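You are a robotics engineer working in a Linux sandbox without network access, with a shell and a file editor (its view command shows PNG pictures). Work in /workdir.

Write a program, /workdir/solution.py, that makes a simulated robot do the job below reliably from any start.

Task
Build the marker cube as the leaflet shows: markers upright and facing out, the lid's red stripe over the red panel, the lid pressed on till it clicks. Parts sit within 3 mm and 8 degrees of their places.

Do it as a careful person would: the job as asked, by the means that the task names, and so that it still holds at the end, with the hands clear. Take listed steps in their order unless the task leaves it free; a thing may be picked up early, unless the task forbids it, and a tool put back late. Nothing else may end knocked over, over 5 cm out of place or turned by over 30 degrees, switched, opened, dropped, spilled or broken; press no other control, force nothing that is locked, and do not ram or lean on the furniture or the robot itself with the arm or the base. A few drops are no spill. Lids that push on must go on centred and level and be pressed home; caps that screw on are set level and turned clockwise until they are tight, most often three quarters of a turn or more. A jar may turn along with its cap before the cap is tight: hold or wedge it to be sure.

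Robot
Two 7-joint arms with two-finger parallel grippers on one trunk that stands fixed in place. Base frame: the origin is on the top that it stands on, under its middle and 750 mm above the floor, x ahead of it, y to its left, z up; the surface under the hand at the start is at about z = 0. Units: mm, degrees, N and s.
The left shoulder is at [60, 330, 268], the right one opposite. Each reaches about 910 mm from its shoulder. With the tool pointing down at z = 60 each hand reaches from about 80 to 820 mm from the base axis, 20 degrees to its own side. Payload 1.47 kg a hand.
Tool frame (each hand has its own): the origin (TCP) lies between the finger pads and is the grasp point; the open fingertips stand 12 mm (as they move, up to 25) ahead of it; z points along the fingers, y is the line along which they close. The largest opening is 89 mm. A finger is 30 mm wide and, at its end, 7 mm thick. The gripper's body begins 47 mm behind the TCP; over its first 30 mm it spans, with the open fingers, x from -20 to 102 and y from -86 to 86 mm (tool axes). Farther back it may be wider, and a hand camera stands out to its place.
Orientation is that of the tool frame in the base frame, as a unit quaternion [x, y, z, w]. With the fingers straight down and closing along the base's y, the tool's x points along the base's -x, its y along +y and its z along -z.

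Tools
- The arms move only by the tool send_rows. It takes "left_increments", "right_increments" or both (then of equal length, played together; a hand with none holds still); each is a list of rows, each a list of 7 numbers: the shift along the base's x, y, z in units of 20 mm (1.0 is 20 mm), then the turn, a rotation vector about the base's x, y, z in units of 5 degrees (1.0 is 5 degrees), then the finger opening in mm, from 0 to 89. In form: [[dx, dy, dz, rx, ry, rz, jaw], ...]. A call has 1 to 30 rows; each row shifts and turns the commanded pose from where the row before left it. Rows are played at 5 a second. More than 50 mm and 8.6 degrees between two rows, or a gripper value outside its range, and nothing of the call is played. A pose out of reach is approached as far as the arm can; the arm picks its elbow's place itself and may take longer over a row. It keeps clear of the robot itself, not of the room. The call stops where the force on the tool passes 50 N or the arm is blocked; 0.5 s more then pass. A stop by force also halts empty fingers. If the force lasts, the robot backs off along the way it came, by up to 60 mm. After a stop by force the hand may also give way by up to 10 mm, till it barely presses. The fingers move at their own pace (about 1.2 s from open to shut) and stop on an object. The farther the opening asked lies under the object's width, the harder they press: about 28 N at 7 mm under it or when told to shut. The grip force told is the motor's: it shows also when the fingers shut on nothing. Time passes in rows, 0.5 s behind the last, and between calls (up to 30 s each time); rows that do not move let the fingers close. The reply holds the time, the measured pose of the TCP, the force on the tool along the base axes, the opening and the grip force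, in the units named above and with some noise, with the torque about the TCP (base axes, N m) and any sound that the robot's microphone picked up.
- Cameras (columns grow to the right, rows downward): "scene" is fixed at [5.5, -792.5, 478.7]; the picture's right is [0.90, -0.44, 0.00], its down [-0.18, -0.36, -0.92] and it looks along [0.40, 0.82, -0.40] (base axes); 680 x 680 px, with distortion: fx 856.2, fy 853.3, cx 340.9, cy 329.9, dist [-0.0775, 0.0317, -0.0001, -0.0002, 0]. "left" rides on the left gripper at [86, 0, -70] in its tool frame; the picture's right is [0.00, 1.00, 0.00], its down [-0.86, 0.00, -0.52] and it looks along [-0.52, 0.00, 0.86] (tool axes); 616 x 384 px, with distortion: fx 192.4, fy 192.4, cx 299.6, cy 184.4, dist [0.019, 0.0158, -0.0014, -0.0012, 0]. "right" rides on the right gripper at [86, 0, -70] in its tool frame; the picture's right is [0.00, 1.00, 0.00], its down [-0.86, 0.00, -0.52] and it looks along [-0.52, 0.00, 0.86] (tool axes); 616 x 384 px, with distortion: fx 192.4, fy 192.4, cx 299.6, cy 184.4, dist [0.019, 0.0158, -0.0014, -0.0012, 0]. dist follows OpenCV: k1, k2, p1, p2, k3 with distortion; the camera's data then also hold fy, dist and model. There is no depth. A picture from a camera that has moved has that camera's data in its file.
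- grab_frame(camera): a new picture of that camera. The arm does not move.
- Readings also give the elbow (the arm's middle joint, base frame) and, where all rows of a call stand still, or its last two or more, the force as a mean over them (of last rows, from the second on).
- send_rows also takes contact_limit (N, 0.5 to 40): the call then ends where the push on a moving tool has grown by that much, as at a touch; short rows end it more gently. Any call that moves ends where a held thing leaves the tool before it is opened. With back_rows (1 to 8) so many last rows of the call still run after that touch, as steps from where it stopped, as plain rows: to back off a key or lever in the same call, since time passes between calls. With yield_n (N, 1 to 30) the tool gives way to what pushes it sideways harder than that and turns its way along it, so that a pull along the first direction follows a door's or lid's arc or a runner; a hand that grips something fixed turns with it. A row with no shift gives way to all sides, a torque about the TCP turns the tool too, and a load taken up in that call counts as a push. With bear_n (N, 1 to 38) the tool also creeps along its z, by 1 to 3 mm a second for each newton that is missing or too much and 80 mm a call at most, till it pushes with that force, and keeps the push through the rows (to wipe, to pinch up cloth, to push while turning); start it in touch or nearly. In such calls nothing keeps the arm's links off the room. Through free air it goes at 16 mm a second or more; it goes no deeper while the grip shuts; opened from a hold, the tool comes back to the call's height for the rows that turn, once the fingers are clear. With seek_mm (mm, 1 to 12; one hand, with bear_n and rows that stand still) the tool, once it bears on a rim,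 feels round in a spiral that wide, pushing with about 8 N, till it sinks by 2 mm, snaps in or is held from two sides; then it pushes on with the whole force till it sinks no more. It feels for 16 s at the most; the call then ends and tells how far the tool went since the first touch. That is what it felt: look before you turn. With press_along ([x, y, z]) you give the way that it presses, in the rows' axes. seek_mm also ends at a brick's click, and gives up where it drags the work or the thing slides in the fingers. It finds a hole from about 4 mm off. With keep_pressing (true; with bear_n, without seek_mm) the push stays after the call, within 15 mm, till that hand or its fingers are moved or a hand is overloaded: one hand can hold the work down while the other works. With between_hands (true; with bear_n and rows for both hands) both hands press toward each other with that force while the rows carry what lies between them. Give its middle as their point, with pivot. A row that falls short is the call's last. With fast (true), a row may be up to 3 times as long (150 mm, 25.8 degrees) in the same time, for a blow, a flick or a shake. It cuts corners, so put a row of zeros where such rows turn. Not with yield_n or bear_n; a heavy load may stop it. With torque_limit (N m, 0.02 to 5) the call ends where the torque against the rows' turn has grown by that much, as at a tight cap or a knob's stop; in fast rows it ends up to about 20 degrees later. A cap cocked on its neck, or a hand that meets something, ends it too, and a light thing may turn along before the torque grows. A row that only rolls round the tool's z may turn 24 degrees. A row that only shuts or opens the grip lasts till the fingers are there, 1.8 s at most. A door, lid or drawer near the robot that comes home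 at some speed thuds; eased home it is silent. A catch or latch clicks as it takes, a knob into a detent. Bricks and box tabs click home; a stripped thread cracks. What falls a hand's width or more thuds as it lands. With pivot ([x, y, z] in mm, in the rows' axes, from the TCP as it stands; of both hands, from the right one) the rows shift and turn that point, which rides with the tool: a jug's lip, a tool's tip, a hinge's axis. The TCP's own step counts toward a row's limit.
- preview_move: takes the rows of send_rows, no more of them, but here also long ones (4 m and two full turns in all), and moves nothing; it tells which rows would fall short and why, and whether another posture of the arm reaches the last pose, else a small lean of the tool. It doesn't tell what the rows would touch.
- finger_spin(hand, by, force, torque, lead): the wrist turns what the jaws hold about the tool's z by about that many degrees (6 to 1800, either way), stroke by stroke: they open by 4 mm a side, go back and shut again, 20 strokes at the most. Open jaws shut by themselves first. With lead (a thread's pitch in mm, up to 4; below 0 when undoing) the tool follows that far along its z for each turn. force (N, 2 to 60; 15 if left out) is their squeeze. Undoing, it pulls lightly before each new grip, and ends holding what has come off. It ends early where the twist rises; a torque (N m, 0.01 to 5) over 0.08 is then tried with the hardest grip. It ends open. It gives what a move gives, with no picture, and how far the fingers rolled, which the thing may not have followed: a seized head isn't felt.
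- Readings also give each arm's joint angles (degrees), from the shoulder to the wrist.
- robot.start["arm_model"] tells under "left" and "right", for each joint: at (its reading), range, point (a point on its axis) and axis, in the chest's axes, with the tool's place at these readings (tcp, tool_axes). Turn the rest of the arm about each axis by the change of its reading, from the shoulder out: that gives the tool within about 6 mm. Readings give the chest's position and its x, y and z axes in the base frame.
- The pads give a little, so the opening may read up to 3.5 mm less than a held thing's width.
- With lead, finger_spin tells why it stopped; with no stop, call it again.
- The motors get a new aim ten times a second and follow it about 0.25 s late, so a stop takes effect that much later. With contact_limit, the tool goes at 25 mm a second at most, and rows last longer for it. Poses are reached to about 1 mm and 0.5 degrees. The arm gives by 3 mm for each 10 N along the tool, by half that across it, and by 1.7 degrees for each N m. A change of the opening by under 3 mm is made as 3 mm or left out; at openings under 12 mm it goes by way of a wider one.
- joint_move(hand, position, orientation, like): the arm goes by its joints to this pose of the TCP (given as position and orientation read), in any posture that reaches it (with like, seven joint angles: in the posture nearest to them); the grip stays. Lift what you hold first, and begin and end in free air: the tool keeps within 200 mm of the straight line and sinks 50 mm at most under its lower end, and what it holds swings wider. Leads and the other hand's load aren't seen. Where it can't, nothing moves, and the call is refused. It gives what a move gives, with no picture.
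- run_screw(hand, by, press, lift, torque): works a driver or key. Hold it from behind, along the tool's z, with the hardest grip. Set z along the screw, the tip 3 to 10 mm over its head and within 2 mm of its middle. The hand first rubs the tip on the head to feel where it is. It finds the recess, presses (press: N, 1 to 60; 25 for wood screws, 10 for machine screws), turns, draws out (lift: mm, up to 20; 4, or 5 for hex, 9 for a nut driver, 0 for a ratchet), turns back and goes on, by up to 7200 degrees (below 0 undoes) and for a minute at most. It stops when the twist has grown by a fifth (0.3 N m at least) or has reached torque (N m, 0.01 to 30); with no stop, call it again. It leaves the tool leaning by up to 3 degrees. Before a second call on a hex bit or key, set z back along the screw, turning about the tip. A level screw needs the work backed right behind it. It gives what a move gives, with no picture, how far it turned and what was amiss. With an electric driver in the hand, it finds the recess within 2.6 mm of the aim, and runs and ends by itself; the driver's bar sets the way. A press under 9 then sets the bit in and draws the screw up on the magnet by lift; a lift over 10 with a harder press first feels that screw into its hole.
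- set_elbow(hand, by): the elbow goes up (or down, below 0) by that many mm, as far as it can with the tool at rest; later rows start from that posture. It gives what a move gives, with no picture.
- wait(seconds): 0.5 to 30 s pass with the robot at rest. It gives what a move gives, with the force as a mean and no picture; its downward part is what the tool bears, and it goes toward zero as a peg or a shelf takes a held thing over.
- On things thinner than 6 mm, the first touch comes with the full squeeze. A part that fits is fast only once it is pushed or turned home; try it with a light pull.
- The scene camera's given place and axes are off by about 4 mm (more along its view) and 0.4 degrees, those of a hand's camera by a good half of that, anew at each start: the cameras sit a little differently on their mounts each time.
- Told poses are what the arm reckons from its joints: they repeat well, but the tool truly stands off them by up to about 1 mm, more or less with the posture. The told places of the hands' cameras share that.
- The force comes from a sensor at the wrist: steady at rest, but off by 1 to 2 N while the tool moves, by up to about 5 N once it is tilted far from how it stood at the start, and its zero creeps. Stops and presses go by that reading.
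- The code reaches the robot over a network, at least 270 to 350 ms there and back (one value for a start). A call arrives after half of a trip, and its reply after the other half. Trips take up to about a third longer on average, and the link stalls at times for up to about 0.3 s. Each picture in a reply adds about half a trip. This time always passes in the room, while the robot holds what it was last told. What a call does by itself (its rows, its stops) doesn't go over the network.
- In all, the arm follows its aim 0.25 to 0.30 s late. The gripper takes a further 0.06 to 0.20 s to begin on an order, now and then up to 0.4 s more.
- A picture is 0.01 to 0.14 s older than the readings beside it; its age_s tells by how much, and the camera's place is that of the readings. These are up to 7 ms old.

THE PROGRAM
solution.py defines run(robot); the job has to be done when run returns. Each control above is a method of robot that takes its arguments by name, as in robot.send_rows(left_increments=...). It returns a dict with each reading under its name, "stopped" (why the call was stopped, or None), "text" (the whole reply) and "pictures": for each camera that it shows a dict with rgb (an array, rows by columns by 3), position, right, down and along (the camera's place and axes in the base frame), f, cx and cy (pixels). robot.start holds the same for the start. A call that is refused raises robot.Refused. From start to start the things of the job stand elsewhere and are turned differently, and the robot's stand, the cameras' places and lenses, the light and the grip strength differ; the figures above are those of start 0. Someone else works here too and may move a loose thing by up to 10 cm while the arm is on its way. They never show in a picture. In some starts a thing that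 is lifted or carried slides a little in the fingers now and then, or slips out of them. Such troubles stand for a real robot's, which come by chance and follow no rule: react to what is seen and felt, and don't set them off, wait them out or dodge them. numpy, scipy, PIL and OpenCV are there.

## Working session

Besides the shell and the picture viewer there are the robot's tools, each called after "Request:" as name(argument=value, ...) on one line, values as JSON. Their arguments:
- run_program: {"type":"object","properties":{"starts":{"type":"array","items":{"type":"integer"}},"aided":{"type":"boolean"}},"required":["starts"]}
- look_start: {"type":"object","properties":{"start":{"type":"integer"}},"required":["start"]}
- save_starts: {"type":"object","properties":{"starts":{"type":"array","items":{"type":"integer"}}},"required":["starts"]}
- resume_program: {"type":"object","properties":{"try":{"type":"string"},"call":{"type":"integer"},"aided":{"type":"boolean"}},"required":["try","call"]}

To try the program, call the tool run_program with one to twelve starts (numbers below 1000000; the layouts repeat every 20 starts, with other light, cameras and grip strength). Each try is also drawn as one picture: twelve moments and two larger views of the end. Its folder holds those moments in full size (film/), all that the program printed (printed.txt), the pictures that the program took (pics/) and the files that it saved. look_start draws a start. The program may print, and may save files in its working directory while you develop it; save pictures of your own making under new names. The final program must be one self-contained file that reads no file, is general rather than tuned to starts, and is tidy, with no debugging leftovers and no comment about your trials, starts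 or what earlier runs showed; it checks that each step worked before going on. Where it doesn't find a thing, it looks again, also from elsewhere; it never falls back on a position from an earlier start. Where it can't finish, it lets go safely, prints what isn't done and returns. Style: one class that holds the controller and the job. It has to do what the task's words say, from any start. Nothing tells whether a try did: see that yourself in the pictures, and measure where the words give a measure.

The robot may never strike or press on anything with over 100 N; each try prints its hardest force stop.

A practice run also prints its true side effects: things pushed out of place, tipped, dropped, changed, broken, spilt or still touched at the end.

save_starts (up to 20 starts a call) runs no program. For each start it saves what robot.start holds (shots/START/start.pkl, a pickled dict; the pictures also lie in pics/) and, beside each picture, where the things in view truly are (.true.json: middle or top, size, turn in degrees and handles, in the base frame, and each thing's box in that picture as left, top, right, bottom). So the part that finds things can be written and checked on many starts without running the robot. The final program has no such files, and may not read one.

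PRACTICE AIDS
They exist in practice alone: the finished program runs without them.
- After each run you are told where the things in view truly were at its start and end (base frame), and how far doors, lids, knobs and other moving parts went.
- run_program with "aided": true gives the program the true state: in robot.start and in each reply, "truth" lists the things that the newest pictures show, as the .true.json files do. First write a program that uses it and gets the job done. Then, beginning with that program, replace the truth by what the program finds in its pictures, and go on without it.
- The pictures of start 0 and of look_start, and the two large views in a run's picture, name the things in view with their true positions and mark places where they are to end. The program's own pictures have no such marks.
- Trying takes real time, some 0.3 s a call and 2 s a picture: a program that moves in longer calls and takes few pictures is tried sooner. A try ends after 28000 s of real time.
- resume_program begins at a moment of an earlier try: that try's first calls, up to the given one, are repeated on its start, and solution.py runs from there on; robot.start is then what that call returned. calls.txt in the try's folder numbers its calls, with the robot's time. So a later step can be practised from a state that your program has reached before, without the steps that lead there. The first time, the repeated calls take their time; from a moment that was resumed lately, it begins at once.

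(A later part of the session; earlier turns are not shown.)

```bash
cd /workdir; cat src/n_job.py
```

```text
    # ------------------------------------------------------------ planning

    def effort(self, hand, pose, opening, obstacles):
        """How awkward it is for a hand to go down to a pose."""
        return (max(strain(hand, pose), strain(hand, raised(pose, 120))) + (180 - tilt(pose)) / 25
                + crowding(pose, opening, obstacles, self.back))

    def best_seating(self, hand, part, grip, obstacles):
        """The least effort with which a hand puts a part in, and the seat turned to suit it."""
        turned = [part.seat @ turn(z=spin) for spin in seat_turns(part)]
        efforts = [self.effort(hand, self.base.pose @ seat @ grip.pose, grip.opening, obstacles) for seat in turned]
        return min(efforts), turned[np.argmin(efforts)]

    def onward_effort(self, hand, part, grip, obstacles):
        """The effort of putting a gripped part in, with the handing over that it may need."""
        if grip.spin is None:
            return self.best_seating(hand, part, grip, obstacles[hand])[0]
        pose, taking = meeting(hand, part, grip, self.base)
        return 2 + strain(hand, pose @ grip.pose) / 3 + self.onward_effort(OTHER[hand], part, taking, obstacles)

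    def choose_grip(self, part, hands=HANDS):
        """The hand and the grip that make the least effort of taking a part and putting it in."""
        obstacles = {hand: obstacle_points(hand, self.bodies(part)) for hand in HANDS}
        plans = []
        for hand, grip in product(hands, grips(part)):
            pose = part.pose @ grip.pose
            failures = sum(tried == hand and np.linalg.norm(step_between(place, pose)) < 35 for tried, place in part.failures)
            effort = self.effort(hand, pose, grip.opening, obstacles[hand])
            plans.append([effort + 1.5 * failures + 5 * grip.steep, hand, grip])
        if not plans:
            part.lost = True
            raise RuntimeError("it lies so that it can't be gripped")
        plans = sorted(plans, key=lambda plan: plan[0])[:20]
        onward = [None if grip.steep else self.onward_effort(hand, part, grip, obstacles) for _, hand, grip in plans]
        least = min((effort for effort in onward if effort is not None), default=0)
        for plan, effort in zip(plans, onward):
            plan[0] += least if effort is None else effort
        log('plans', [(round(float(c), 1), h[0], round(tool_yaw(part.pose @ g.pose)), g.pitch) for c, h, g in sorted(plans, key=lambda plan: plan[0])[:4]])  #dev
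        return min(plans, key=lambda plan: plan[0])[1:]

    def room_around(self, part):
        """The least room that the best grip on a part leaves to the parts that could be set aside, and to which."""
        grip = self.choose_grip(part)[1]
        rooms = [(clearance(part.pose @ grip.pose, grip.opening, body_points(other)), other)
                 for other in self.loose_parts(part) if other.kind != "panel" or tilt(other.pose) > 10]
        log('room', part.name, min([room for room, _ in rooms], default=50))  #dev
        return min(rooms, key=lambda pair: pair[0], default=(np.inf, None))

    def next_to_take(self, part):
        """The part, or a neighbour that leaves the fingers no room and is itself easier to get at."""
        room, neighbour = self.room_around(part)
        return neighbour if room < 1 and self.room_around(neighbour)[0] > room else part

    def lookout(self, hand, pose):
        """A pose near the given one, and clear of the bench, with the camera more nearly over the work."""
        pose = raised(pose, max(0, self.clear_height(hand) - 10 - pose[2, 3]))
        shifted = [shift(*aside * heading(tool_yaw(pose))) @ pose for aside in (65, 45, 25, 0)]
        obstacles = obstacle_points(hand, [])
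        efforts = [strain(hand, pose) + crowding(pose, self.jaw[hand], obstacles, self.back) for pose in shifted]
        return shifted[np.argmin(efforts + 0.3 * np.arange(4))]

    # ------------------------------------------------------------ taking parts

    def close_on(self, hand, part, grip, **options):
        """Comes down on a part from just short of it, shuts the fingers and checks what they hold."""
        goal = part.pose @ grip.pose
        self.move(hand, goal @ shift(z=-grip.depth - 4))
        self.feel(hand, goal @ shift(z=-grip.depth - 2), goal)
        if (inverse(self.pose(hand)) @ goal)[2, 3] > grip.spare:
            raise RuntimeError("the fingers met something on their way to it")
        self.goal = self.pose(hand)  #dev
        self.set_jaw(hand, max(0, grip.width - 10), **options)
        if not max(1, grip.width - 3.5) < self.opening(hand) < grip.width + 2:
            self.set_jaw(hand, grip.opening)
            raise RuntimeError("the fingers did not close on it properly")
        error = step_between(inverse(grip.pose), inverse(self.pose(hand)) @ part.pose)
        hold = nudged(inverse(grip.pose), error * [1, 0, 1, 0, 1, 0])
        return SimpleNamespace(part=part, grip=grip, hold=hold, width=self.opening(hand), misses=0,
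                               rest=np.eye(4) if grip.spin is None else shift(*-middle(part)[:2]) @ part.pose)

    def descend(self, hand, goal):
        """Goes across to over a pose and gently down to it."""
        height = max(goal[2, 3], self.pose(hand)[2, 3])
        self.travel(hand, raised(goal, height - goal[2, 3]), height)
        if self.feel(hand, goal):
            raise RuntimeError("the fingers met something on their way to it")

    def pick_up(self, part):
        """Looks at a part from over it and from close by, grips it and lifts it; returns the hand."""
        hand, grip = self.choose_grip(part)
        self.park(OTHER[hand])
        part.failures.append((hand, part.pose @ grip.pose))
        self.jaw[hand], part.lost = 89.0, True
        views = [self.look_from(hand, self.lookout(hand, raised(part.pose @ grip.pose, 55)))]
        ambiguous = part.kind == "post" or (part.kind == "panel" and tilt(part.pose) > 20)
        part.lost = not self.sight(part, views, likenesses(part) if ambiguous else None)
        if not part.lost:
            part.failures.pop()
            hand, grip = self.choose_grip(part, [hand])
            part.failures.append((hand, part.pose @ grip.pose))
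            self.jaw[hand] = float(grip.opening)
            self.descend(hand, part.pose @ grip.pose @ shift(z=-grip.depth - 10))
            views.append(self.look(hand))
            part.lost = not self.sight(part, views)
        if part.lost:
            part.failures.pop()
            raise RuntimeError("it is not where it was")
        self.loads[hand] = self.close_on(hand, part, grip)
        part.failures.pop()
        self.move(hand, raised(self.pose(hand), 20), pace=5)
        return hand

    def look_at_face(self, hand, load, others):
        """A view of the free face of a panel that is shown; one that is upside down has to be shown anew."""
        panel, flip = load.part, shift(z=PANEL_HEIGHT) @ turn(y=180)
        self.move(hand, panel.pose @ turn(z=load.grip.spin) @ tool_pose((0, -40, 144), 90))
        view = self.look(hand)
        upright, flipped = (fit(at(panel, pose), [view], others, [3, 3, 3, 1, 1, 1]).score
                            for pose in (panel.pose, panel.pose @ flip))
        log('UPRIGHT', load.grip.spin, upright, flipped)  #dev
        if load.grip.spin == 0 and flipped > upright:
            load.hold, load.rest, load.grip.pose = load.hold @ flip, load.rest @ flip, flip @ load.grip.pose
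            raise RuntimeError("it is upside down")
        return view

    def hand_over(self, giver):
        """Shows a part that is held from the side to the other hand, which takes it from the top."""
        taker, load = OTHER[giver], self.loads[giver]
        part = load.part
        pose, grip = meeting(giver, part, load.grip, self.base)
        shown = pose @ load.grip.pose
        self.park(taker)
        self.travel(giver, tool_pose(shown[:3, 3], tool_yaw(shown)))
        self.sight_load(giver, self.look(giver))
        self.move(giver, shown)
        self.jaw[taker] = 89.0
        far = part.pose @ grip.pose @ shift(z=-150)
        self.travel(taker, tool_pose(far[:3, 3], tool_yaw(far)))
        self.move(taker, far)
        others = [gripper_body(self.pose(giver), self.opening(giver))]
        views = [self.look_at_face(taker, load, others)] if part.kind == "panel" else []
        for opening, back, above in ((89, 50, 55), (grip.opening + 8, 0, 10)):
            self.jaw[taker] = float(opening)
            self.move(taker, part.pose @ grip.pose @ shift(x=-back, z=-grip.depth - above))
            views.append(self.look(taker))
            self.sight(part, views, others=others)
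            load.hold = inverse(self.pose(giver)) @ part.pose
        taken = self.close_on(taker, part, grip, yield_n=3)
        self.let_go(giver)
        self.loads[taker] = taken
        self.withdraw(giver)
        self.park(giver)
        self.move(taker, tool_pose(self.pose(taker)[:3, 3], tool_yaw(far)))
        return taker

    def set_down(self, hand):
        """Puts the load down on bare table, where there is room and both arms reach it well."""
        load, bodies = self.loads[hand], self.bodies()
        obstacles = obstacle_points(hand, bodies)

        def awkwardness(spot):
            room = min(gap(spot, shift(*middle(body))) - extent(body) for body in bodies)
            return gap(spot, self.pose(hand)) / 10 + max(0, 110 - room) + max(0, 260 - gap(spot, shift(*SHOULDERS[hand])))

        spot = min(self.spots or [shift(200)], key=awkwardness)
        goals = [spot @ turn(z=yaw) @ load.rest @ inverse(load.hold) for yaw in range(0, 360, 20)]
        goal = min(goals, key=lambda goal: self.effort(hand, goal, load.grip.opening, obstacles))
        self.park(OTHER[hand])
        self.travel(hand, raised(goal, 30))
        self.feel(hand, raised(goal, -15))
        self.let_go(hand)
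        self.move(hand, self.pose(hand) @ shift(z=-load.grip.depth - 10), pace=10)
        self.lift(hand)

    # ------------------------------------------------------------ putting parts in

    def over_seat(self, hand, seat, height, nudge=(0, 0)):
        """The hand's pose that has its load so high over the seat."""
        return self.base.pose @ shift(*nudge, height) @ seat @ inverse(self.loads[hand].hold)

    def shifted_over_seat(self, hand, seat, height, nudge):
        """The same by a shift alone, which puts the load's foot right however the hand leans."""
        foot = (self.pose(hand) @ self.loads[hand].hold)[:3, 3]
        return shift(*(apply(self.base.pose @ seat, (*nudge, height)) - foot)) @ self.pose(hand)

    def aim(self, hand, views):
        """Takes one more picture and fits both the load and the base to it."""
        views.append(self.look(hand))
        self.sight_load(hand, views[-1])
        self.base.lost = not self.sight(self.base, views)
        if self.base.lost:
            raise RuntimeError("the base is not where it was")

    def height_over(self, part, seat):
        return (inverse(self.base.pose @ seat) @ part.pose)[2, 3]

    def lower(self, hand, seat):
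        """Lowers the load till it touches; while it rests on an edge, tries again a little to the side."""
        load = self.loads[hand]
        part, kind = load.part, KINDS[load.part.kind]
        for nudge in NUDGES * (1 + load.misses % 3):
            self.feel(hand, *(self.shifted_over_seat(hand, seat, height, nudge) for height in (kind.entry + 3.5, -8)))
            log('INSERT', part.name, np.round(nudge, 1), 'height', self.height_over(part, seat), (inverse(self.base.pose @ seat) @ part.pose)[:2, 3])  #dev
            if self.height_over(part, seat) < -5:
                self.aim(hand, [])
            if part.kind == "lid" and self.height_over(part, seat) > kind.home:
                self.stand(hand, 3, bear_n=20)
                log('PUSH', part.name, 'height', self.height_over(part, seat), (inverse(self.base.pose @ seat) @ part.pose)[:2, 3])  #dev
            if kind.seeks and self.height_over(part, seat) > kind.home:
                self.stand(hand, bear_n=6, seek_mm=3)
                log('SEEK', part.name, 'height', self.height_over(part, seat), (inverse(self.base.pose @ seat) @ part.pose)[:2, 3])  #dev
            height = self.height_over(part, seat)
            if kind.seeks or height < kind.home or abs(height - kind.entry) > 12:
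                break
            self.move(hand, self.shifted_over_seat(hand, seat, max(height, kind.entry) + 6, nudge), pace=10)
        return height < kind.home

    def put_in(self, hand):
        """Brings the load over its seat, lowers it till it is home, and lets go."""
        load = self.loads[hand]
        part, entry = load.part, KINDS[load.part.kind].entry
        self.park(OTHER[hand])
        seat = self.best_seating(hand, part, load.grip, obstacle_points(hand, self.bodies()))[1]
        self.travel(hand, self.lookout(hand, self.over_seat(hand, seat, entry)))
        views = []
        self.aim(hand, views)
        self.move(hand, self.over_seat(hand, seat, ROD_TOP + 18 - seat[2, 3]))
        if part.kind == "weight":
            self.move(hand, self.over_seat(hand, seat, entry + 18))
        self.aim(hand, views)
        self.feel(hand, self.over_seat(hand, seat, entry + 14), self.over_seat(hand, seat, entry + 7))
        if not self.lower(hand, seat):
            load.misses += 1
            raise RuntimeError("it does not go in")
        if part.kind == "lid":
            self.press_lid(hand)
            self.base.pose = grounded(part.pose)
        self.let_go(hand)
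        part.pose, part.lost = self.base.pose @ seat, True
        self.lift(hand)
        if not self.seated(part, [self.look(hand)]):
            raise RuntimeError("it is not seen in its seat")

    def press_lid(self, hand):
        for force in (30, 38):
            self.stand(hand, 3, bear_n=force)
            if self.clicked:
                return
        raise RuntimeError("it does not click")

    def seated(self, part, views):
        """Whether the views show a part in its seat; if so, it counts as a piece of the base from now on."""
        others = [body for body in self.bodies(self.base) if body is not part]
        whole = at(self.base, self.base.pose)
        whole.shape = shape(self.base.shape.solids + placed(part.shape.solids, part.seat))
        whole = settled(whole, views, others)
        others.append(at(self.base, whole.pose))
        expected = at(part, whole.pose @ part.seat)
        fitted = fit(expected, views, others, [1, 1, 4, 1, 1, 4], (4, 2.5, 1.5))
        error = step_between(expected.pose, fitted.pose)
        amiss = fitted.seen > 20 and (fitted.score < 0.4 or np.linalg.norm(error[:2]) > 2.5 or error[2] > 3.5)
        shown = agreement(expected, views, others) > 0.5 or (fitted.seen > 40 and fitted.score > 0.8)
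        log('check', part.name, 'whole', whole.quality, step_between(self.base.pose, whole.pose).round(1), 'part', agreement(expected, views, others), fitted.score, fitted.seen, error)  #dev
        self.base.lost = whole.quality < RECOGNISED
        if shown and not amiss and not self.base.lost:
            self.base.pose, self.base.shape, part.mounted, part.lost = whole.pose, whole.shape, True, False
        return part.mounted

    # ------------------------------------------------------------ the job

    def recover(self):
        """Opens empty fingers and draws both hands back from the work."""
        meeting_hands = gap(*map(self.pose, HANDS)) < 220
        for hand in HANDS:
            with suppress(RuntimeError):
                if hand not in self.loads and self.jaw[hand] < 20:
                    self.set_jaw(hand, 22)
                if hand not in self.loads and meeting_hands:
                    self.withdraw(hand)
                self.lift(hand)

    def mount(self, part):
        """Gets a part into its seat, starting again from what is seen whenever a step fails."""
        for _ in range(ATTEMPTS):
            log('====', part.name)  #dev
            try:
                self.locate(part)
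                if part.mounted:
                    return
                hand = next(iter(self.loads), None) or self.pick_up(self.next_to_take(part))
                load = self.loads[hand]
                if load.part is not part or load.grip.steep:
                    log('TROUBLE ASIDE', load.part.name, load.grip.pitch)  #dev
                    self.set_down(hand)
                    continue
                self.put_in(hand if load.grip.spin is None else self.hand_over(hand))
                return
            except RuntimeError as trouble:
                print(f"{part.name}: {trouble}")
                log('TROUBLE', part.name, trouble)  #dev
                self.recover()
        raise RuntimeError(f"the {part.name} could not be put in")

    def build(self):
        try:
            self.survey()
            for part in self.parts:
                self.mount(part)
            print("The marker cube is built.")
        except (RuntimeError, self.robot.Refused) as trouble:
            print(f"Stopped: {trouble}. Not in place:", ", ".join(part.name for part in self.parts if not part.mounted))
        for hand in HANDS:
            with suppress(RuntimeError, self.robot.Refused):
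                if hand in self.loads:
                    self.set_down(hand)
                self.park(hand)


def run(robot):
    CubeBuilder(robot).build()
```

```bash
cd /workdir; cat src/m_arm.py
```

```text
# ---------------------------------------------------------------- the controller and the job

ATTEMPTS = 12               # for each part
NUDGES = np.array([(0, 0), (0, 0), (1, 0), (-1, 0), (0, 1), (0, -1)])


class CubeBuilder:
    """Finds the parts, puts them in one by one and checks each step; a step that fails raises RuntimeError."""

    def __init__(self, robot):
        self.robot, self.reading = robot, robot.start
        self.jaw = {hand: 89.0 for hand in HANDS}
        self.offset = {hand: np.zeros(3) for hand in HANDS}
        self.correction = {hand: np.eye(4) for hand in HANDS}
        self.loads = {}
        self.base, self.parts, self.holders = make_base(), make_parts(), []
        self.back, self.spots, self.clicked = BENCH[1, 0], [], False
        self.variations = cycle((0, 20, -20))

    # ------------------------------------------------------------ moving

    def pose(self, hand):
        """The hand's pose, in the same frame as the places that its camera is told to have."""
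        pose = shift(*(self.reading[f"{hand}_position"] + self.offset[hand]))
        pose[:3, :3] = Rotation.from_quat(self.reading[f"{hand}_orientation"]).as_matrix()
        return pose

    def opening(self, hand):
        return self.reading[f"{hand}_opening"]

    def play(self, hand, rows, **options):
        """Plays rows, keeps track of what the hands carry and says whether a touch ended the call."""
        self.reading = self.robot.send_rows(**{f"{hand}_increments": rows}, **options)
        log_move(self, hand, options)  #dev
        stopped = self.reading["stopped"] or ""
        self.clicked |= any(sound in str(self.reading.get("heard")) for sound in ("snap", "click"))
        for carrier, load in list(self.loads.items()):
            load.part.pose = self.pose(carrier) @ load.hold
            if self.opening(carrier) < load.width - 2.5 or (carrier == hand and "left the tool" in stopped):
                load.part.lost = True
                del self.loads[carrier]
                raise RuntimeError("it slipped out of the fingers")
        if stopped and not options and "left the tool" not in stopped:
            raise RuntimeError(f"the {hand} arm was stopped")
        return bool(stopped)

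    def glide(self, hand, poses, pace=35.0, **options):
        """Moves along straight lines through the poses; says whether a touch ended the move."""
        rows, last = [], self.pose(hand)
        self.goal = poses[-1]  #dev
        for pose in poses:
            step = step_between(last, pose)
            count = int(max(np.linalg.norm(step[:3]) / pace, np.linalg.norm(step[3:]) / 8.2)) + 1
            rows += [[*(step[:3] / count / 20).tolist(), *(step[3:] / count / 5).tolist(), self.jaw[hand]]] * count
            last = pose
        return any(self.play(hand, rows[first:first + 30], **options) for first in range(0, len(rows), 30))

    def feel(self, hand, *poses):
        """Moves slowly through the poses till something is touched; says whether it was."""
        return self.glide(hand, poses, 5.0, contact_limit=6)

    def move(self, hand, *poses, pace=35.0):
        """Moves through the poses, and back again if the last one can't be reached."""
        start = self.pose(hand)
        for remaining in (poses, poses[-1:]):
            self.glide(hand, remaining, pace)
            if abs(step_between(poses[-1], self.pose(hand))).max() < 5:
                return
            self.raise_elbow(hand)
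        self.glide(hand, [start], pace)
        raise RuntimeError(f"the {hand} arm fell short")

    def raise_elbow(self, hand):
        """Brings back an elbow that has wandered to the side."""
        if abs(self.reading[f"{hand}_joint angles"][2]) > 30:
            with suppress(self.robot.Refused):
                self.reading = self.robot.set_elbow(hand=hand, by=200)
            log_move(self, hand, 'elbow')  #dev

    def stand(self, hand, rows=1, **options):
        self.play(hand, [[0] * 6 + [self.jaw[hand]]] * rows, **options)

    def set_jaw(self, hand, opening, **options):
        self.jaw[hand] = float(opening)
        self.stand(hand, **options)

    def let_go(self, hand):
        self.set_jaw(hand, self.loads.pop(hand).grip.opening)

    def clear_height(self, hand):
        """The TCP's height at which the fingers and what they carry pass over everything."""
        load = self.loads.get(hand)
        if load is None:
            return CLEAR_HEIGHT + 28
        corners = list(product(*zip(load.part.shape.low, load.part.shape.high)))
        return CLEAR_HEIGHT + max(28, self.pose(hand)[2, 3] - apply(self.pose(hand) @ load.hold, corners)[:, 2].min())

    def lift(self, hand):
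        missing = self.clear_height(hand) - self.pose(hand)[2, 3]
        if missing > 5:
            self.move(hand, raised(self.pose(hand), missing), pace=20)

    def travel(self, hand, goal, height=None):
        for leg in route(hand, self.pose(hand), goal, height or self.clear_height(hand)):
            self.move(hand, *leg)
            if self.pose(hand)[2, 3] > CLEAR_HEIGHT:
                self.raise_elbow(hand)

    def unwind(self, hand):
        """Goes by the joints to the parking place, into the arm's natural posture."""
        goal, side = PARKED[hand], SIDE[hand]
        like = [-side * azimuth(hand, goal), -40, 0, 135, 0, 85, side * twist(hand, goal)]
        orientation = Rotation.from_matrix(goal[:3, :3]).as_quat()
        with suppress(self.robot.Refused):
            self.reading = self.robot.joint_move(hand=hand, position=goal[:3, 3].tolist(),
                                                 orientation=orientation.tolist(), like=np.array(like).tolist())
        self.goal = goal; log_move(self, hand, 'joint')  #dev

    def withdraw(self, hand):
        """Takes a hand back from the other one and turns its fingers down."""
        self.move(hand, self.pose(hand) @ shift(z=-70))
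        self.move(hand, tool_pose(self.pose(hand)[:3, 3] + (0, 60 * SIDE[hand], 0), tool_yaw(self.pose(hand))))

    def park(self, hand):
        if gap(self.pose(hand), PARKED[hand]) > 20:
            self.travel(hand, PARKED[hand])
        if abs(self.reading[f"{hand}_joint angles"][2]) > 60:
            self.unwind(hand)

    # ------------------------------------------------------------ looking

    def look(self, hand):
        picture = self.robot.grab_frame(camera=hand)["pictures"][hand]
        tool = told_camera(picture) @ inverse(CAMERA_MOUNT)
        self.offset[hand] += 0.25 * (tool - self.pose(hand))[:3, 3]
        loads = [at(load.part, tool @ load.hold) for carrier, load in self.loads.items() if carrier == hand]
        view = make_view(picture, told_camera(picture) @ self.correction[hand], gripper_body(tool, self.opening(hand)), loads)
        log_view(self, hand, view, picture)  #dev
        return view

    def look_from(self, hand, pose):
        self.travel(hand, pose)
        return self.look(hand)

    def loose_parts(self, besides=None):
        """The parts that are known to lie about."""
        absent = [besides, *(load.part for load in self.loads.values())]
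        return [part for part in self.parts if not (part.mounted or part.lost or any(part is other for other in absent))]

    def bodies(self, besides=None):
        """What is known to be on the bench."""
        base = [] if besides is self.base or self.base.pose is None else [self.base]
        return base + self.loose_parts(besides) + self.holders

    def look_over(self, hand):
        """Views of the hand's half of the bench."""
        self.park(OTHER[hand])
        return [self.look_from(hand, pose) for pose in SURVEY[hand]]

    def look_round(self, hand, place):
        """Views of a place from three sides, which differ from one search to the next."""
        views = []
        for roll in np.array([-110, -20, 70]) + next(self.variations):
            yaw = azimuth(hand, shift(*place)) + 180 + SIDE[hand] * roll
            spot = np.clip((place - 10 * heading(yaw))[:2], (260, -560), (430, 600))
            outward = spot - SHOULDERS[hand][:2]
            spot = SHOULDERS[hand][:2] + unit(outward) * min(np.linalg.norm(outward), 620)
            views.append(self.look_from(hand, tool_pose((*spot, 215), yaw)))
        return views

    def spot(self, body, views, low, high, least=RECOGNISED, volume=None):
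        """Searches the views for a body between two corners of the ground; returns how well it fits, or 0."""
        volume = colour_volume(views, low, high) if volume is None else volume
        found = find(body, views, self.bodies(body), volume, low)
        log('spot', body.name, found and (P(found.pose), round(found.quality, 2)))  #dev
        if found is None or found.quality < least:
            return 0
        body.pose, body.lost = found.pose, False
        return found.quality

    def search(self, body):
        """Looks for a body round the place where it was last, then all over the bench."""
        nearer = "left" if body.pose is None or body.pose[1, 3] > 0 else "right"
        hand, views, quality = OTHER[nearer] if nearer in self.loads else nearer, [], 0
        if body.pose is not None:
            self.park(OTHER[hand])
            views = self.look_round(hand, middle(body))
            if body is not self.base and self.fell_into_seat(body, views):
                return
            corners = np.clip(middle(body)[:2] + [[-180], [180]], *BENCH)
            quality = self.spot(body, views, *corners)
        if quality < CERTAIN:
            for looker in (OTHER[hand], hand):
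                views += self.look_over(looker)
            self.spot(body, views, *BENCH, least=max(quality, RECOGNISED))

    def fell_into_seat(self, part, views):
        """Looks at what a missing part has done: notes the parts that it upset, and says whether it is in its seat."""
        for other in self.loose_parts():
            if other.number > part.number and gap(other.pose, part.pose) < 130:
                other.lost = not self.sight(other, views)
        near = gap(part.pose, self.base.pose) < 90
        return near and (part.kind != "lid" or self.clicked) and self.seated(part, views)

    def locate(self, part):
        """Searches for the part and the base if they are missing, and for other parts that have left their places."""
        for body in (*self.parts, self.base):
            needed = body is part or body is self.base
            if body.lost and (needed or body.pose is not None):
                self.search(body)
            if body.lost and not needed:
                body.pose = None
        for body in (part, self.base):
            if body.lost:
                raise RuntimeError(f"the {body.name} is nowhere to be seen")

    def sight(self, body, views, starts=None, others=()):
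        """Fits a body to close views; says whether it is where it was thought to be."""
        fitted = settled(body, views, [*self.bodies(body), *others], starts)
        log('sight', body.name, P(fitted.pose), 'moved', step_between(body.pose, fitted.pose).round(1), 'q', fitted.quality, fitted.score, fitted.seen)  #dev
        if fitted.quality < (CONFIRMED if len(views) > 1 else GLIMPSED):
            return False
        body.pose = fitted.pose
        return True

    def sight_load(self, hand, view):
        """Finds how the carried part lies in the fingers, where it may have slid down."""
        load, tool = self.loads[hand], view.gripper.pose
        bare, others = SimpleNamespace(**{**vars(view), "loads": ()}), self.bodies()
        slides = np.arange(-7, 19)
        guesses = [at(load.part, raised(tool @ load.hold, -slide)) for slide in slides]
        evidence = np.array([height_evidence(guess, bare, others) for guess in guesses])
        best = np.argmax(np.maximum(evidence, 0.45) - 0.005 * abs(slides))
        frame = tool_pose(apply(tool, 12 * UP), tool_yaw(tool))
        fitted = fit(guesses[best], [bare], others, [0.15, 0.5, 0.5, 0.3, 0.15, 0.3], (2, 1.5), frame)
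        log('load', step_between(inverse(load.grip.pose), inverse(tool) @ fitted.pose), 'slide', slides[best], evidence[best], evidence[7], fitted.score, fitted.seen)  #dev
        view.loads = [fitted if fitted.score > 0.7 and fitted.seen > 15 else guesses[best]]
        load.hold = inverse(tool) @ view.loads[0].pose

    def calibrate(self, hand):
        """Looks at the base from several sides and heights to find where the hand's camera truly sits."""
        self.park(OTHER[hand])
        views = []
        for roll, back, height in ((-120, 20, 300), (-90, 60, 145), (-30, 10, 145), (30, 60, 145), (90, 10, 145), (100, 40, 300)):
            yaw = azimuth(hand, self.base.pose) + 180 + SIDE[hand] * roll
            views.append(self.look_from(hand, tool_pose(self.base.pose[:3, 3] + back * heading(yaw) + height * UP, yaw)))
        correction, pose, score = fit_camera(at(self.base, grounded(self.base.pose)), views, self.bodies(self.base))
        log('calibrate', hand, step_between(np.eye(4), correction), P(pose), score)  #dev
        if score > 0.8:
            self.correction[hand], self.base.pose = self.correction[hand] @ correction, pose
        return score > 0.8

    def survey(self):
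        """Sets the arms in order, calibrates both cameras on the base and notes where the parts are."""
        for hand in HANDS:
            self.move(hand, raised(self.pose(hand), max(0, 340 - self.pose(hand)[2, 3])))
        for hand in HANDS:
            self.unwind(hand)
        views = {hand: self.look_over(hand) for hand in HANDS}
        self.spot(self.base, sum(views.values(), []), *BENCH)
        for hand in HANDS[::-1]:
            for _ in range(4):
                if self.base.lost:
                    self.search(self.base)
                self.base.lost = self.base.lost or not self.calibrate(hand)
                if not self.base.lost:
                    break
            else:
                raise RuntimeError(f"the {hand} camera does not show the base clearly")
            for view in views[hand]:
                view.camera = view.camera @ self.correction[hand]
        views = sum(views.values(), [])
        volume = colour_volume(views, *BENCH)
        for part in self.parts[::-1]:
            if self.spot(part, views, *BENCH, volume=volume) and part.kind == "panel" and tilt(part.pose) < 10:
                self.holders.append(SimpleNamespace(shape=rails_shape(), pose=part.pose))
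        self.spots = bare_spots(volume, BENCH[0])
        log('spots', len(self.spots))  #dev
        self.back = max(body.pose[0, 3] for body in self.bodies()) + 25
```

```bash
cd /workdir; cat src/a_head.py src/b_shapes.py src/c_parts.py src/d_rays.py src/f_grip.py
```

```text
"""Builds the marker cube with two arms, guided by the hand cameras.

Units are mm, degrees and N. A pose is a 4 x 4 matrix in the robot's base frame.
"""
from contextlib import suppress
from itertools import cycle, product
from types import SimpleNamespace

import cv2
import numpy as np
from scipy.spatial.transform import Rotation


# ---------------------------------------------------------------- poses

UP = np.array([0.0, 0.0, 1.0])


def shift(x=0.0, y=0.0, z=0.0):
    pose = np.eye(4)
    pose[:3, 3] = x, y, z
    return pose


def turn(x=0.0, y=0.0, z=0.0):
    """The pose that turns by a rotation vector."""
    pose = np.eye(4)
    pose[:3, :3] = Rotation.from_rotvec([x, y, z], degrees=True).as_matrix()
    return pose


def raised(pose, height):
    return shift(z=height) @ pose


def inverse(pose):
    result = np.eye(4)
    result[:3, :3] = pose[:3, :3].T
    result[:3, 3] = -pose[:3, 3] @ pose[:3, :3]
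    return result


def apply(pose, points):
    return np.asarray(points, float) @ pose[:3, :3].T + pose[:3, 3]


def nudged(pose, step):
    """The pose shifted by step[:3] and turned about its origin by step[3:], in base axes."""
    result = turn(*step[3:]) @ pose
    result[:3, 3] = pose[:3, 3] + step[:3]
    return result


def step_between(start, end):
    """The step with which nudged() takes start to end."""
    rotation = Rotation.from_matrix(end[:3, :3] @ start[:3, :3].T)
    return np.r_[end[:3, 3] - start[:3, 3], rotation.as_rotvec(degrees=True)]


def wrap(angle, period=360.0):
    return (angle + period / 2) % period - period / 2


def bearing(vector):
    return np.degrees(np.arctan2(vector[1], vector[0]))


def heading(angle):
    return np.array([np.cos(np.radians(angle)), np.sin(np.radians(angle)), 0.0])


def tilt(pose):
    return np.degrees(np.arccos(np.clip(pose[2, 2], -1, 1)))


def grounded(pose):
    """The pose put level on the table."""
    return shift(*pose[:2, 3]) @ turn(z=bearing(pose[:, 0]))


def unit(vectors):
    return vectors / np.maximum(np.linalg.norm(vectors, axis=-1, keepdims=True), 1e-9)


def gap(a, b):
    """The level distance between two poses."""
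    return np.linalg.norm(a[:2, 3] - b[:2, 3])


def tool_pose(position, yaw, pitch=0.0):
    """Fingers down, the camera looking toward yaw; a pitch swings the fingers that way too."""
    return shift(*position) @ turn(z=yaw) @ turn(y=180 - pitch)


def tool_yaw(pose):
    return bearing(pose[:, 1]) - 90


# ---------------------------------------------------------------- shapes of the parts

GROUND, RED, GREEN, BLUE, YELLOW, DARK, LIGHT, UNSURE = range(8)


def box(colour, centre, size):
    return SimpleNamespace(colour=colour, centre=np.array(centre, float), half=np.array(size) / 2, bore=None)


def tube(colour, centre, diameter, height, bore=0.0):
    """An upright cylinder, hollow if it has a bore."""
    half = np.array([diameter, diameter, height]) / 2
    return SimpleNamespace(colour=colour, centre=np.array(centre, float), half=half, bore=bore / 2)


def spaced(half, spacing):
    count = max(1, round(2 * half / spacing))
    return ((np.arange(count) + 0.5) / count * 2 - 1) * half


def solid_edges(solid, spacing):
    """Points on a solid's edges, each followed by the edge's direction."""
    rows = []
    if solid.bore is None:
        for along in range(3):
            if solid.half[along] < 0.2:
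                continue
            across = [axis for axis in range(3) if axis != along]
            for signs in product(*[(-1, 1) if solid.half[axis] > 0.2 else (0,) for axis in across]):
                for place in spaced(solid.half[along], spacing):
                    offset = np.eye(3)[along] * place
                    offset[across] = solid.half[across] * signs
                    rows.append([*(solid.centre + offset), *np.eye(3)[along]])
        return rows
    for radius, end in product({solid.half[0], solid.bore} - {0}, (-1, 1) if solid.half[2] > 0.2 else (0,)):
        for angle in spaced(180, min(30, np.degrees(spacing / radius))):
            rows.append([*(solid.centre + radius * heading(angle) + end * solid.half[2] * UP), *heading(angle + 90)])
    return rows


def shape(solids, spacing=2.0):
    edges = np.array([row for solid in solids if solid.colour != UNSURE for row in solid_edges(solid, spacing)])
    low = np.min([solid.centre - solid.half for solid in solids], axis=0)
    high = np.max([solid.centre + solid.half for solid in solids], axis=0)
    return SimpleNamespace(solids=solids, edges=edges.reshape(-1, 6), spacing=spacing, low=low, high=high)


def marker(centre, across, up, side, rows):
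    """A black square with white cells, printed on a face."""
    across, up = np.array(across, float), np.array(up, float)
    out, face, cell = np.cross(across, up), np.abs(across + up), side / 6
    solids = [box(DARK, centre, face * side + 0.02 * np.abs(out))]
    for row, column in product(range(4), repeat=2):
        if rows[row][column] == "1":
            middle = centre + cell * ((column - 1.5) * across + (1.5 - row) * up)
            solids.append(box(LIGHT, middle, face * cell + 0.04 * np.abs(out)))
    return solids


def placed(solids, pose):
    """Copies of solids at a pose that is turned by quarter turns about z."""
    return [SimpleNamespace(colour=solid.colour, centre=apply(pose, solid.centre), bore=solid.bore,
                            half=abs(pose[:3, :3]) @ solid.half) for solid in solids]


DECK = 14.5            # height of the base plate, on which weights and posts stand
SILL_TOP = 18.5        # height of the coloured sills, on which the panels stand
ROD_TOP = 102.0
ROD_PITCH = 46.0       # rods, sills and panels lie this far from the middle
RING_PITCH = 18.0
POST_LENGTH = 80.0
PANEL_WIDTH, PANEL_HEIGHT = 82.0, 74.0
LID_PLATE, LID_HEIGHT, LID_KNOB = 8.0, 21.0, 48.0
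BOARD = 8.0            # thickness of the kitting boards

SIDES = {RED: 0, BLUE: 90, GREEN: 180, YELLOW: 270}    # each side's turn from the red one, which faces -y
CORNERS = list(product((-1, 1), repeat=2))
RINGS = {(-1, -1): YELLOW, (-1, 1): YELLOW, (1, 1): DARK, (1, -1): UNSURE}
MARKERS = {RED: ("0111", "0000", "1111", "0011"), GREEN: ("0111", "0101", "0001", "1011"),
           BLUE: ("1001", "1100", "1010", "1110"), YELLOW: ("1101", "0011", "1100", "1001")}


def base_shape():
    solids = [box(LIGHT, (0, 0, DECK / 2), (110, 110, DECK))]
    for colour, side in SIDES.items():
        centre = ROD_PITCH * heading(side - 90) + UP * (DECK + SILL_TOP) / 2
        solids.append(box(colour, centre, (*((18, 73) if side % 180 else (73, 18)), SILL_TOP - DECK)))
    for (x, y), colour in RINGS.items():
        solids.append(tube(colour, (x * RING_PITCH, y * RING_PITCH, DECK + 3), 28.7, 6, 22.9))
        solids.append(tube(UNSURE, (x * ROD_PITCH, y * ROD_PITCH, (DECK + ROD_TOP) / 2), 5, ROD_TOP - DECK))
    return shape(solids)


def weight_shape(colour):
    return shape([tube(colour, (0, 0, 12.3), 21.2, 24.6), tube(colour, (0, 0, 32), 13.2, 15.2)], 1.5)


def post_shape():
    solids = [box(DARK, (x * 5.75, y * 5.75, POST_LENGTH / 2), (5.9, 5.9, POST_LENGTH)) for x, y in CORNERS]
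    return shape(solids + [box(DARK, (0, 0, POST_LENGTH / 2), (8.7, 8.7, POST_LENGTH))], 1.5)


def panel_shape(colour):
    """A panel stands on its origin; its marker faces -y."""
    middle = np.array([0, -2, PANEL_HEIGHT / 2])
    return shape([box(colour, (0, 0, PANEL_HEIGHT / 2), (PANEL_WIDTH, 4, PANEL_HEIGHT)),
                  box(LIGHT, middle, (46.4, 0.01, 46.4)),
                  *marker(middle, (1, 0, 0), UP, 36, MARKERS[colour])])


def lid_shape():
    """The lid lies on its origin; its stripe is toward -y."""
    solids = [box(LIGHT, (0, 0, LID_PLATE / 2), (110, 110, LID_PLATE)),
              box(LIGHT, (0, 0, LID_HEIGHT / 2), (LID_KNOB, LID_KNOB, LID_HEIGHT)),
              box(RED, (0, -44, LID_PLATE), (64, 16, 0.02)),
              *marker(UP * LID_HEIGHT, (1, 0, 0), (0, 1, 0), 37.4, ("1011", "0000", "0110", "1111"))]
    holes = [tube(DARK, (x * ROD_PITCH, y * ROD_PITCH, LID_PLATE), 5.5, 0.02) for x, y in CORNERS]
    return shape(solids + holes)


def rails_shape():
    """The holder in which a panel stands on its board."""
    return shape([box(DARK, (0, side * 4.7, 7), (60, 4, 14)) for side in (-1, 1)])


# How each kind of part is taken from the top: its width there, the fingertips' height over its foot, the opening to
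# come down with, the turns of the hand that fit it and the greatest pitch with which it can be put in; how far over
# its seat it first meets the cube, below which height it has gone in, and whether it may feel round for its seat.
KINDS = {"weight": SimpleNamespace(width=14, tips=27, opening=28, turns=range(0, 360, 15), pitch=20,
                                   entry=6, home=2.5, seeks=True),
         "post": SimpleNamespace(width=18, tips=52, opening=32, turns=range(0, 360, 90), pitch=20,
                                 entry=ROD_TOP - DECK, home=25, seeks=False),
         "panel": SimpleNamespace(width=4, tips=46, opening=22, turns=(0, 180), pitch=35,
                                  entry=DECK + POST_LENGTH - SILL_TOP, home=25, seeks=False),
         "lid": SimpleNamespace(width=LID_KNOB, tips=LID_PLATE + 1.5, opening=66, turns=range(0, 360, 90), pitch=0,
                                entry=ROD_TOP - DECK - POST_LENGTH, home=3.5, seeks=True)}

# How a part that lies is taken from the side: its width there, how far from its foot the fingers grip, and how far
# their tips pass its axis.
SIDE_GRIPS = {"weight": SimpleNamespace(width=22, height=12, past=6),
              "post": SimpleNamespace(width=18, height=25, past=5),
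              "panel": SimpleNamespace(width=PANEL_WIDTH, height=PANEL_HEIGHT / 2, past=2.5)}


def make_base():
    return SimpleNamespace(name="base", kind="base", colour=None, shape=base_shape(), pose=None, lost=True)


def make_parts():
    """The parts in the order in which they go in, each with its seat in the base."""
    metals, parts = {YELLOW: "brass", DARK: "steel"}, []

    def add(name, kind, colour, part_shape, seat):
        parts.append(SimpleNamespace(name=name, kind=kind, colour=colour, shape=part_shape, seat=seat, pose=None,
                                     number=len(parts), lost=True, mounted=False, failures=[]))

    for (x, y), ring in RINGS.items():
        if ring in metals:
            add(f"{metals[ring]} weight", "weight", ring, weight_shape(ring), shift(x * RING_PITCH, y * RING_PITCH, DECK))
    for x, y in CORNERS:
        add("corner post", "post", DARK, post_shape(), shift(x * ROD_PITCH, y * ROD_PITCH, DECK))
    for name, colour in (("yellow", YELLOW), ("green", GREEN), ("blue", BLUE), ("red", RED)):
        add(f"{name} panel", "panel", colour, panel_shape(colour), turn(z=SIDES[colour]) @ shift(0, -ROD_PITCH, SILL_TOP))
    add("lid", "lid", None, lid_shape(), shift(z=DECK + POST_LENGTH))
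    return parts

# ---------------------------------------------------------------- cameras and rays

def project(view, points, camera=None):
    """The pixels at which a view sees points; those behind or far beside it go far outside."""
    local = apply(inverse(view.camera if camera is None else camera), points)
    depth = np.maximum(local[..., 2], 1e-3)
    x, y = np.clip(local[..., 0] / depth, -3, 3), np.clip(local[..., 1] / depth, -3, 3)
    k1, k2, p1, p2, k3 = view.dist
    r2 = x * x + y * y
    gain = 1 + r2 * (k1 + r2 * (k2 + r2 * k3))
    pixels = np.stack([x * gain + 2 * p1 * x * y + p2 * (r2 + 2 * x * x),
                       y * gain + 2 * p2 * x * y + p1 * (r2 + 2 * y * y)], -1) * view.focal + view.centre
    pixels[(local[..., 2] < 5) | (r2 > 5)] = -1000
    return pixels


def in_picture(view, pixels, margin):
    size = np.array(view.rgb.shape[1::-1])
    return np.all((pixels >= margin) & (pixels <= size - 1 - margin), axis=-1)


def sample(image, pixels):
    """The image's values at an array of pixels, interpolated; zero outside."""
    flat = pixels.reshape(-1, 2).astype(np.float32)
    padded = np.resize(flat, (len(flat) // 256 + 1, 256, 2))
    values = cv2.remap(image, padded, None, cv2.INTER_LINEAR)
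    return values.reshape(-1, *image.shape[2:])[:len(flat)].reshape(pixels.shape[:-1] + image.shape[2:])


def slab_span(origin, rays, low, high):
    first, second = (low - origin) / rays, (high - origin) / rays
    return np.minimum(first, second).max(-1), np.maximum(first, second).min(-1)


def circle_span(origin, rays, radius):
    a = rays[:, 0] ** 2 + rays[:, 1] ** 2
    b = rays[:, :2] @ origin[:2]
    square = b * b - a * (origin[:2] @ origin[:2] - radius ** 2)
    root = np.sqrt(np.maximum(square, 0))
    return np.where(square > 0, (-b - root) / a, np.inf), (-b + root) / a


def first_hit(solid, origin, rays):
    """How far each ray goes till it meets a solid."""
    origin = origin - solid.centre
    if solid.bore is None:
        near, far = slab_span(origin, rays, -solid.half, solid.half)
    else:
        near, far = slab_span(origin[2:], rays[:, 2:], -solid.half[2], solid.half[2])
        enter, leave = circle_span(origin, rays, solid.half[0])
        near, far = np.maximum(near, enter), np.minimum(far, leave)
        if solid.bore:
            enter, leave = circle_span(origin, rays, solid.bore)
            near = np.where((enter < near) & (near < leave), leave, near)
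    return np.where((near < far) & (near > 0), near, np.inf)


def cast(bodies, origin, rays):
    """For each ray: the distance, the colour and the index of the body that it meets first."""
    distance, colour, owner = np.full(len(rays), np.inf), np.full(len(rays), GROUND), np.full(len(rays), -1)
    for index, body in enumerate(bodies):
        start = apply(inverse(body.pose), origin)
        local = rays @ body.pose[:3, :3] + 1e-12
        near, far = slab_span(start, local, body.shape.low, body.shape.high)
        chosen = np.flatnonzero((near < far) & (far > 0))
        for solid in body.shape.solids if len(chosen) else ():
            hit = first_hit(solid, start, local[chosen])
            closer = hit < distance[chosen]
            won = chosen[closer]
            distance[won], colour[won], owner[won] = hit[closer], solid.colour, index
    return distance, colour, owner


def pixel_rays(view, pixels):
    matrix = np.array([[view.focal[0], 0, view.centre[0]], [0, view.focal[1], view.centre[1]], [0, 0, 1]])
    flat = cv2.undistortPoints(pixels.reshape(-1, 1, 2).astype(float), matrix, view.dist).reshape(-1, 2)
    return unit(np.c_[flat, np.ones(len(flat))]) @ view.camera[:3, :3].T


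def told_camera(picture):
    pose = shift(*picture["position"])
    pose[:3, :3] = Rotation.from_matrix(np.array([picture[axis] for axis in ("right", "down", "along")]).T).as_matrix()
    return pose


# ---------------------------------------------------------------- the gripper

CAMERA_MOUNT = shift(85.8, 0, -70.7) @ turn(y=-31.1) @ turn(z=90)


def finger_reach(opening):
    """How far the fingertips stand ahead of the TCP; the fingers swing on links 55 mm long."""
    return np.sqrt(55 ** 2 - (opening / 2 - 8.2) ** 2) - 30


def gripper_body(pose, opening):
    """The parts of the gripper that hide things from its camera, a little oversize."""
    tip, inner = finger_reach(opening), opening / 2 - 1
    solids = [box(UNSURE, (0, 0, -90), (76, 110, 86))]
    for side in (-1, 1):
        solids += [box(UNSURE, (0, side * (inner + 5), tip - 24), (34, 10, 52)),
                   box(UNSURE, (0, side * (inner + 8), tip - 39), (34, 16, 40)),
                   box(UNSURE, (0, side * (inner + 17), tip - 55), (38, 30, 40))]
    return SimpleNamespace(shape=shape(solids), pose=pose)
```

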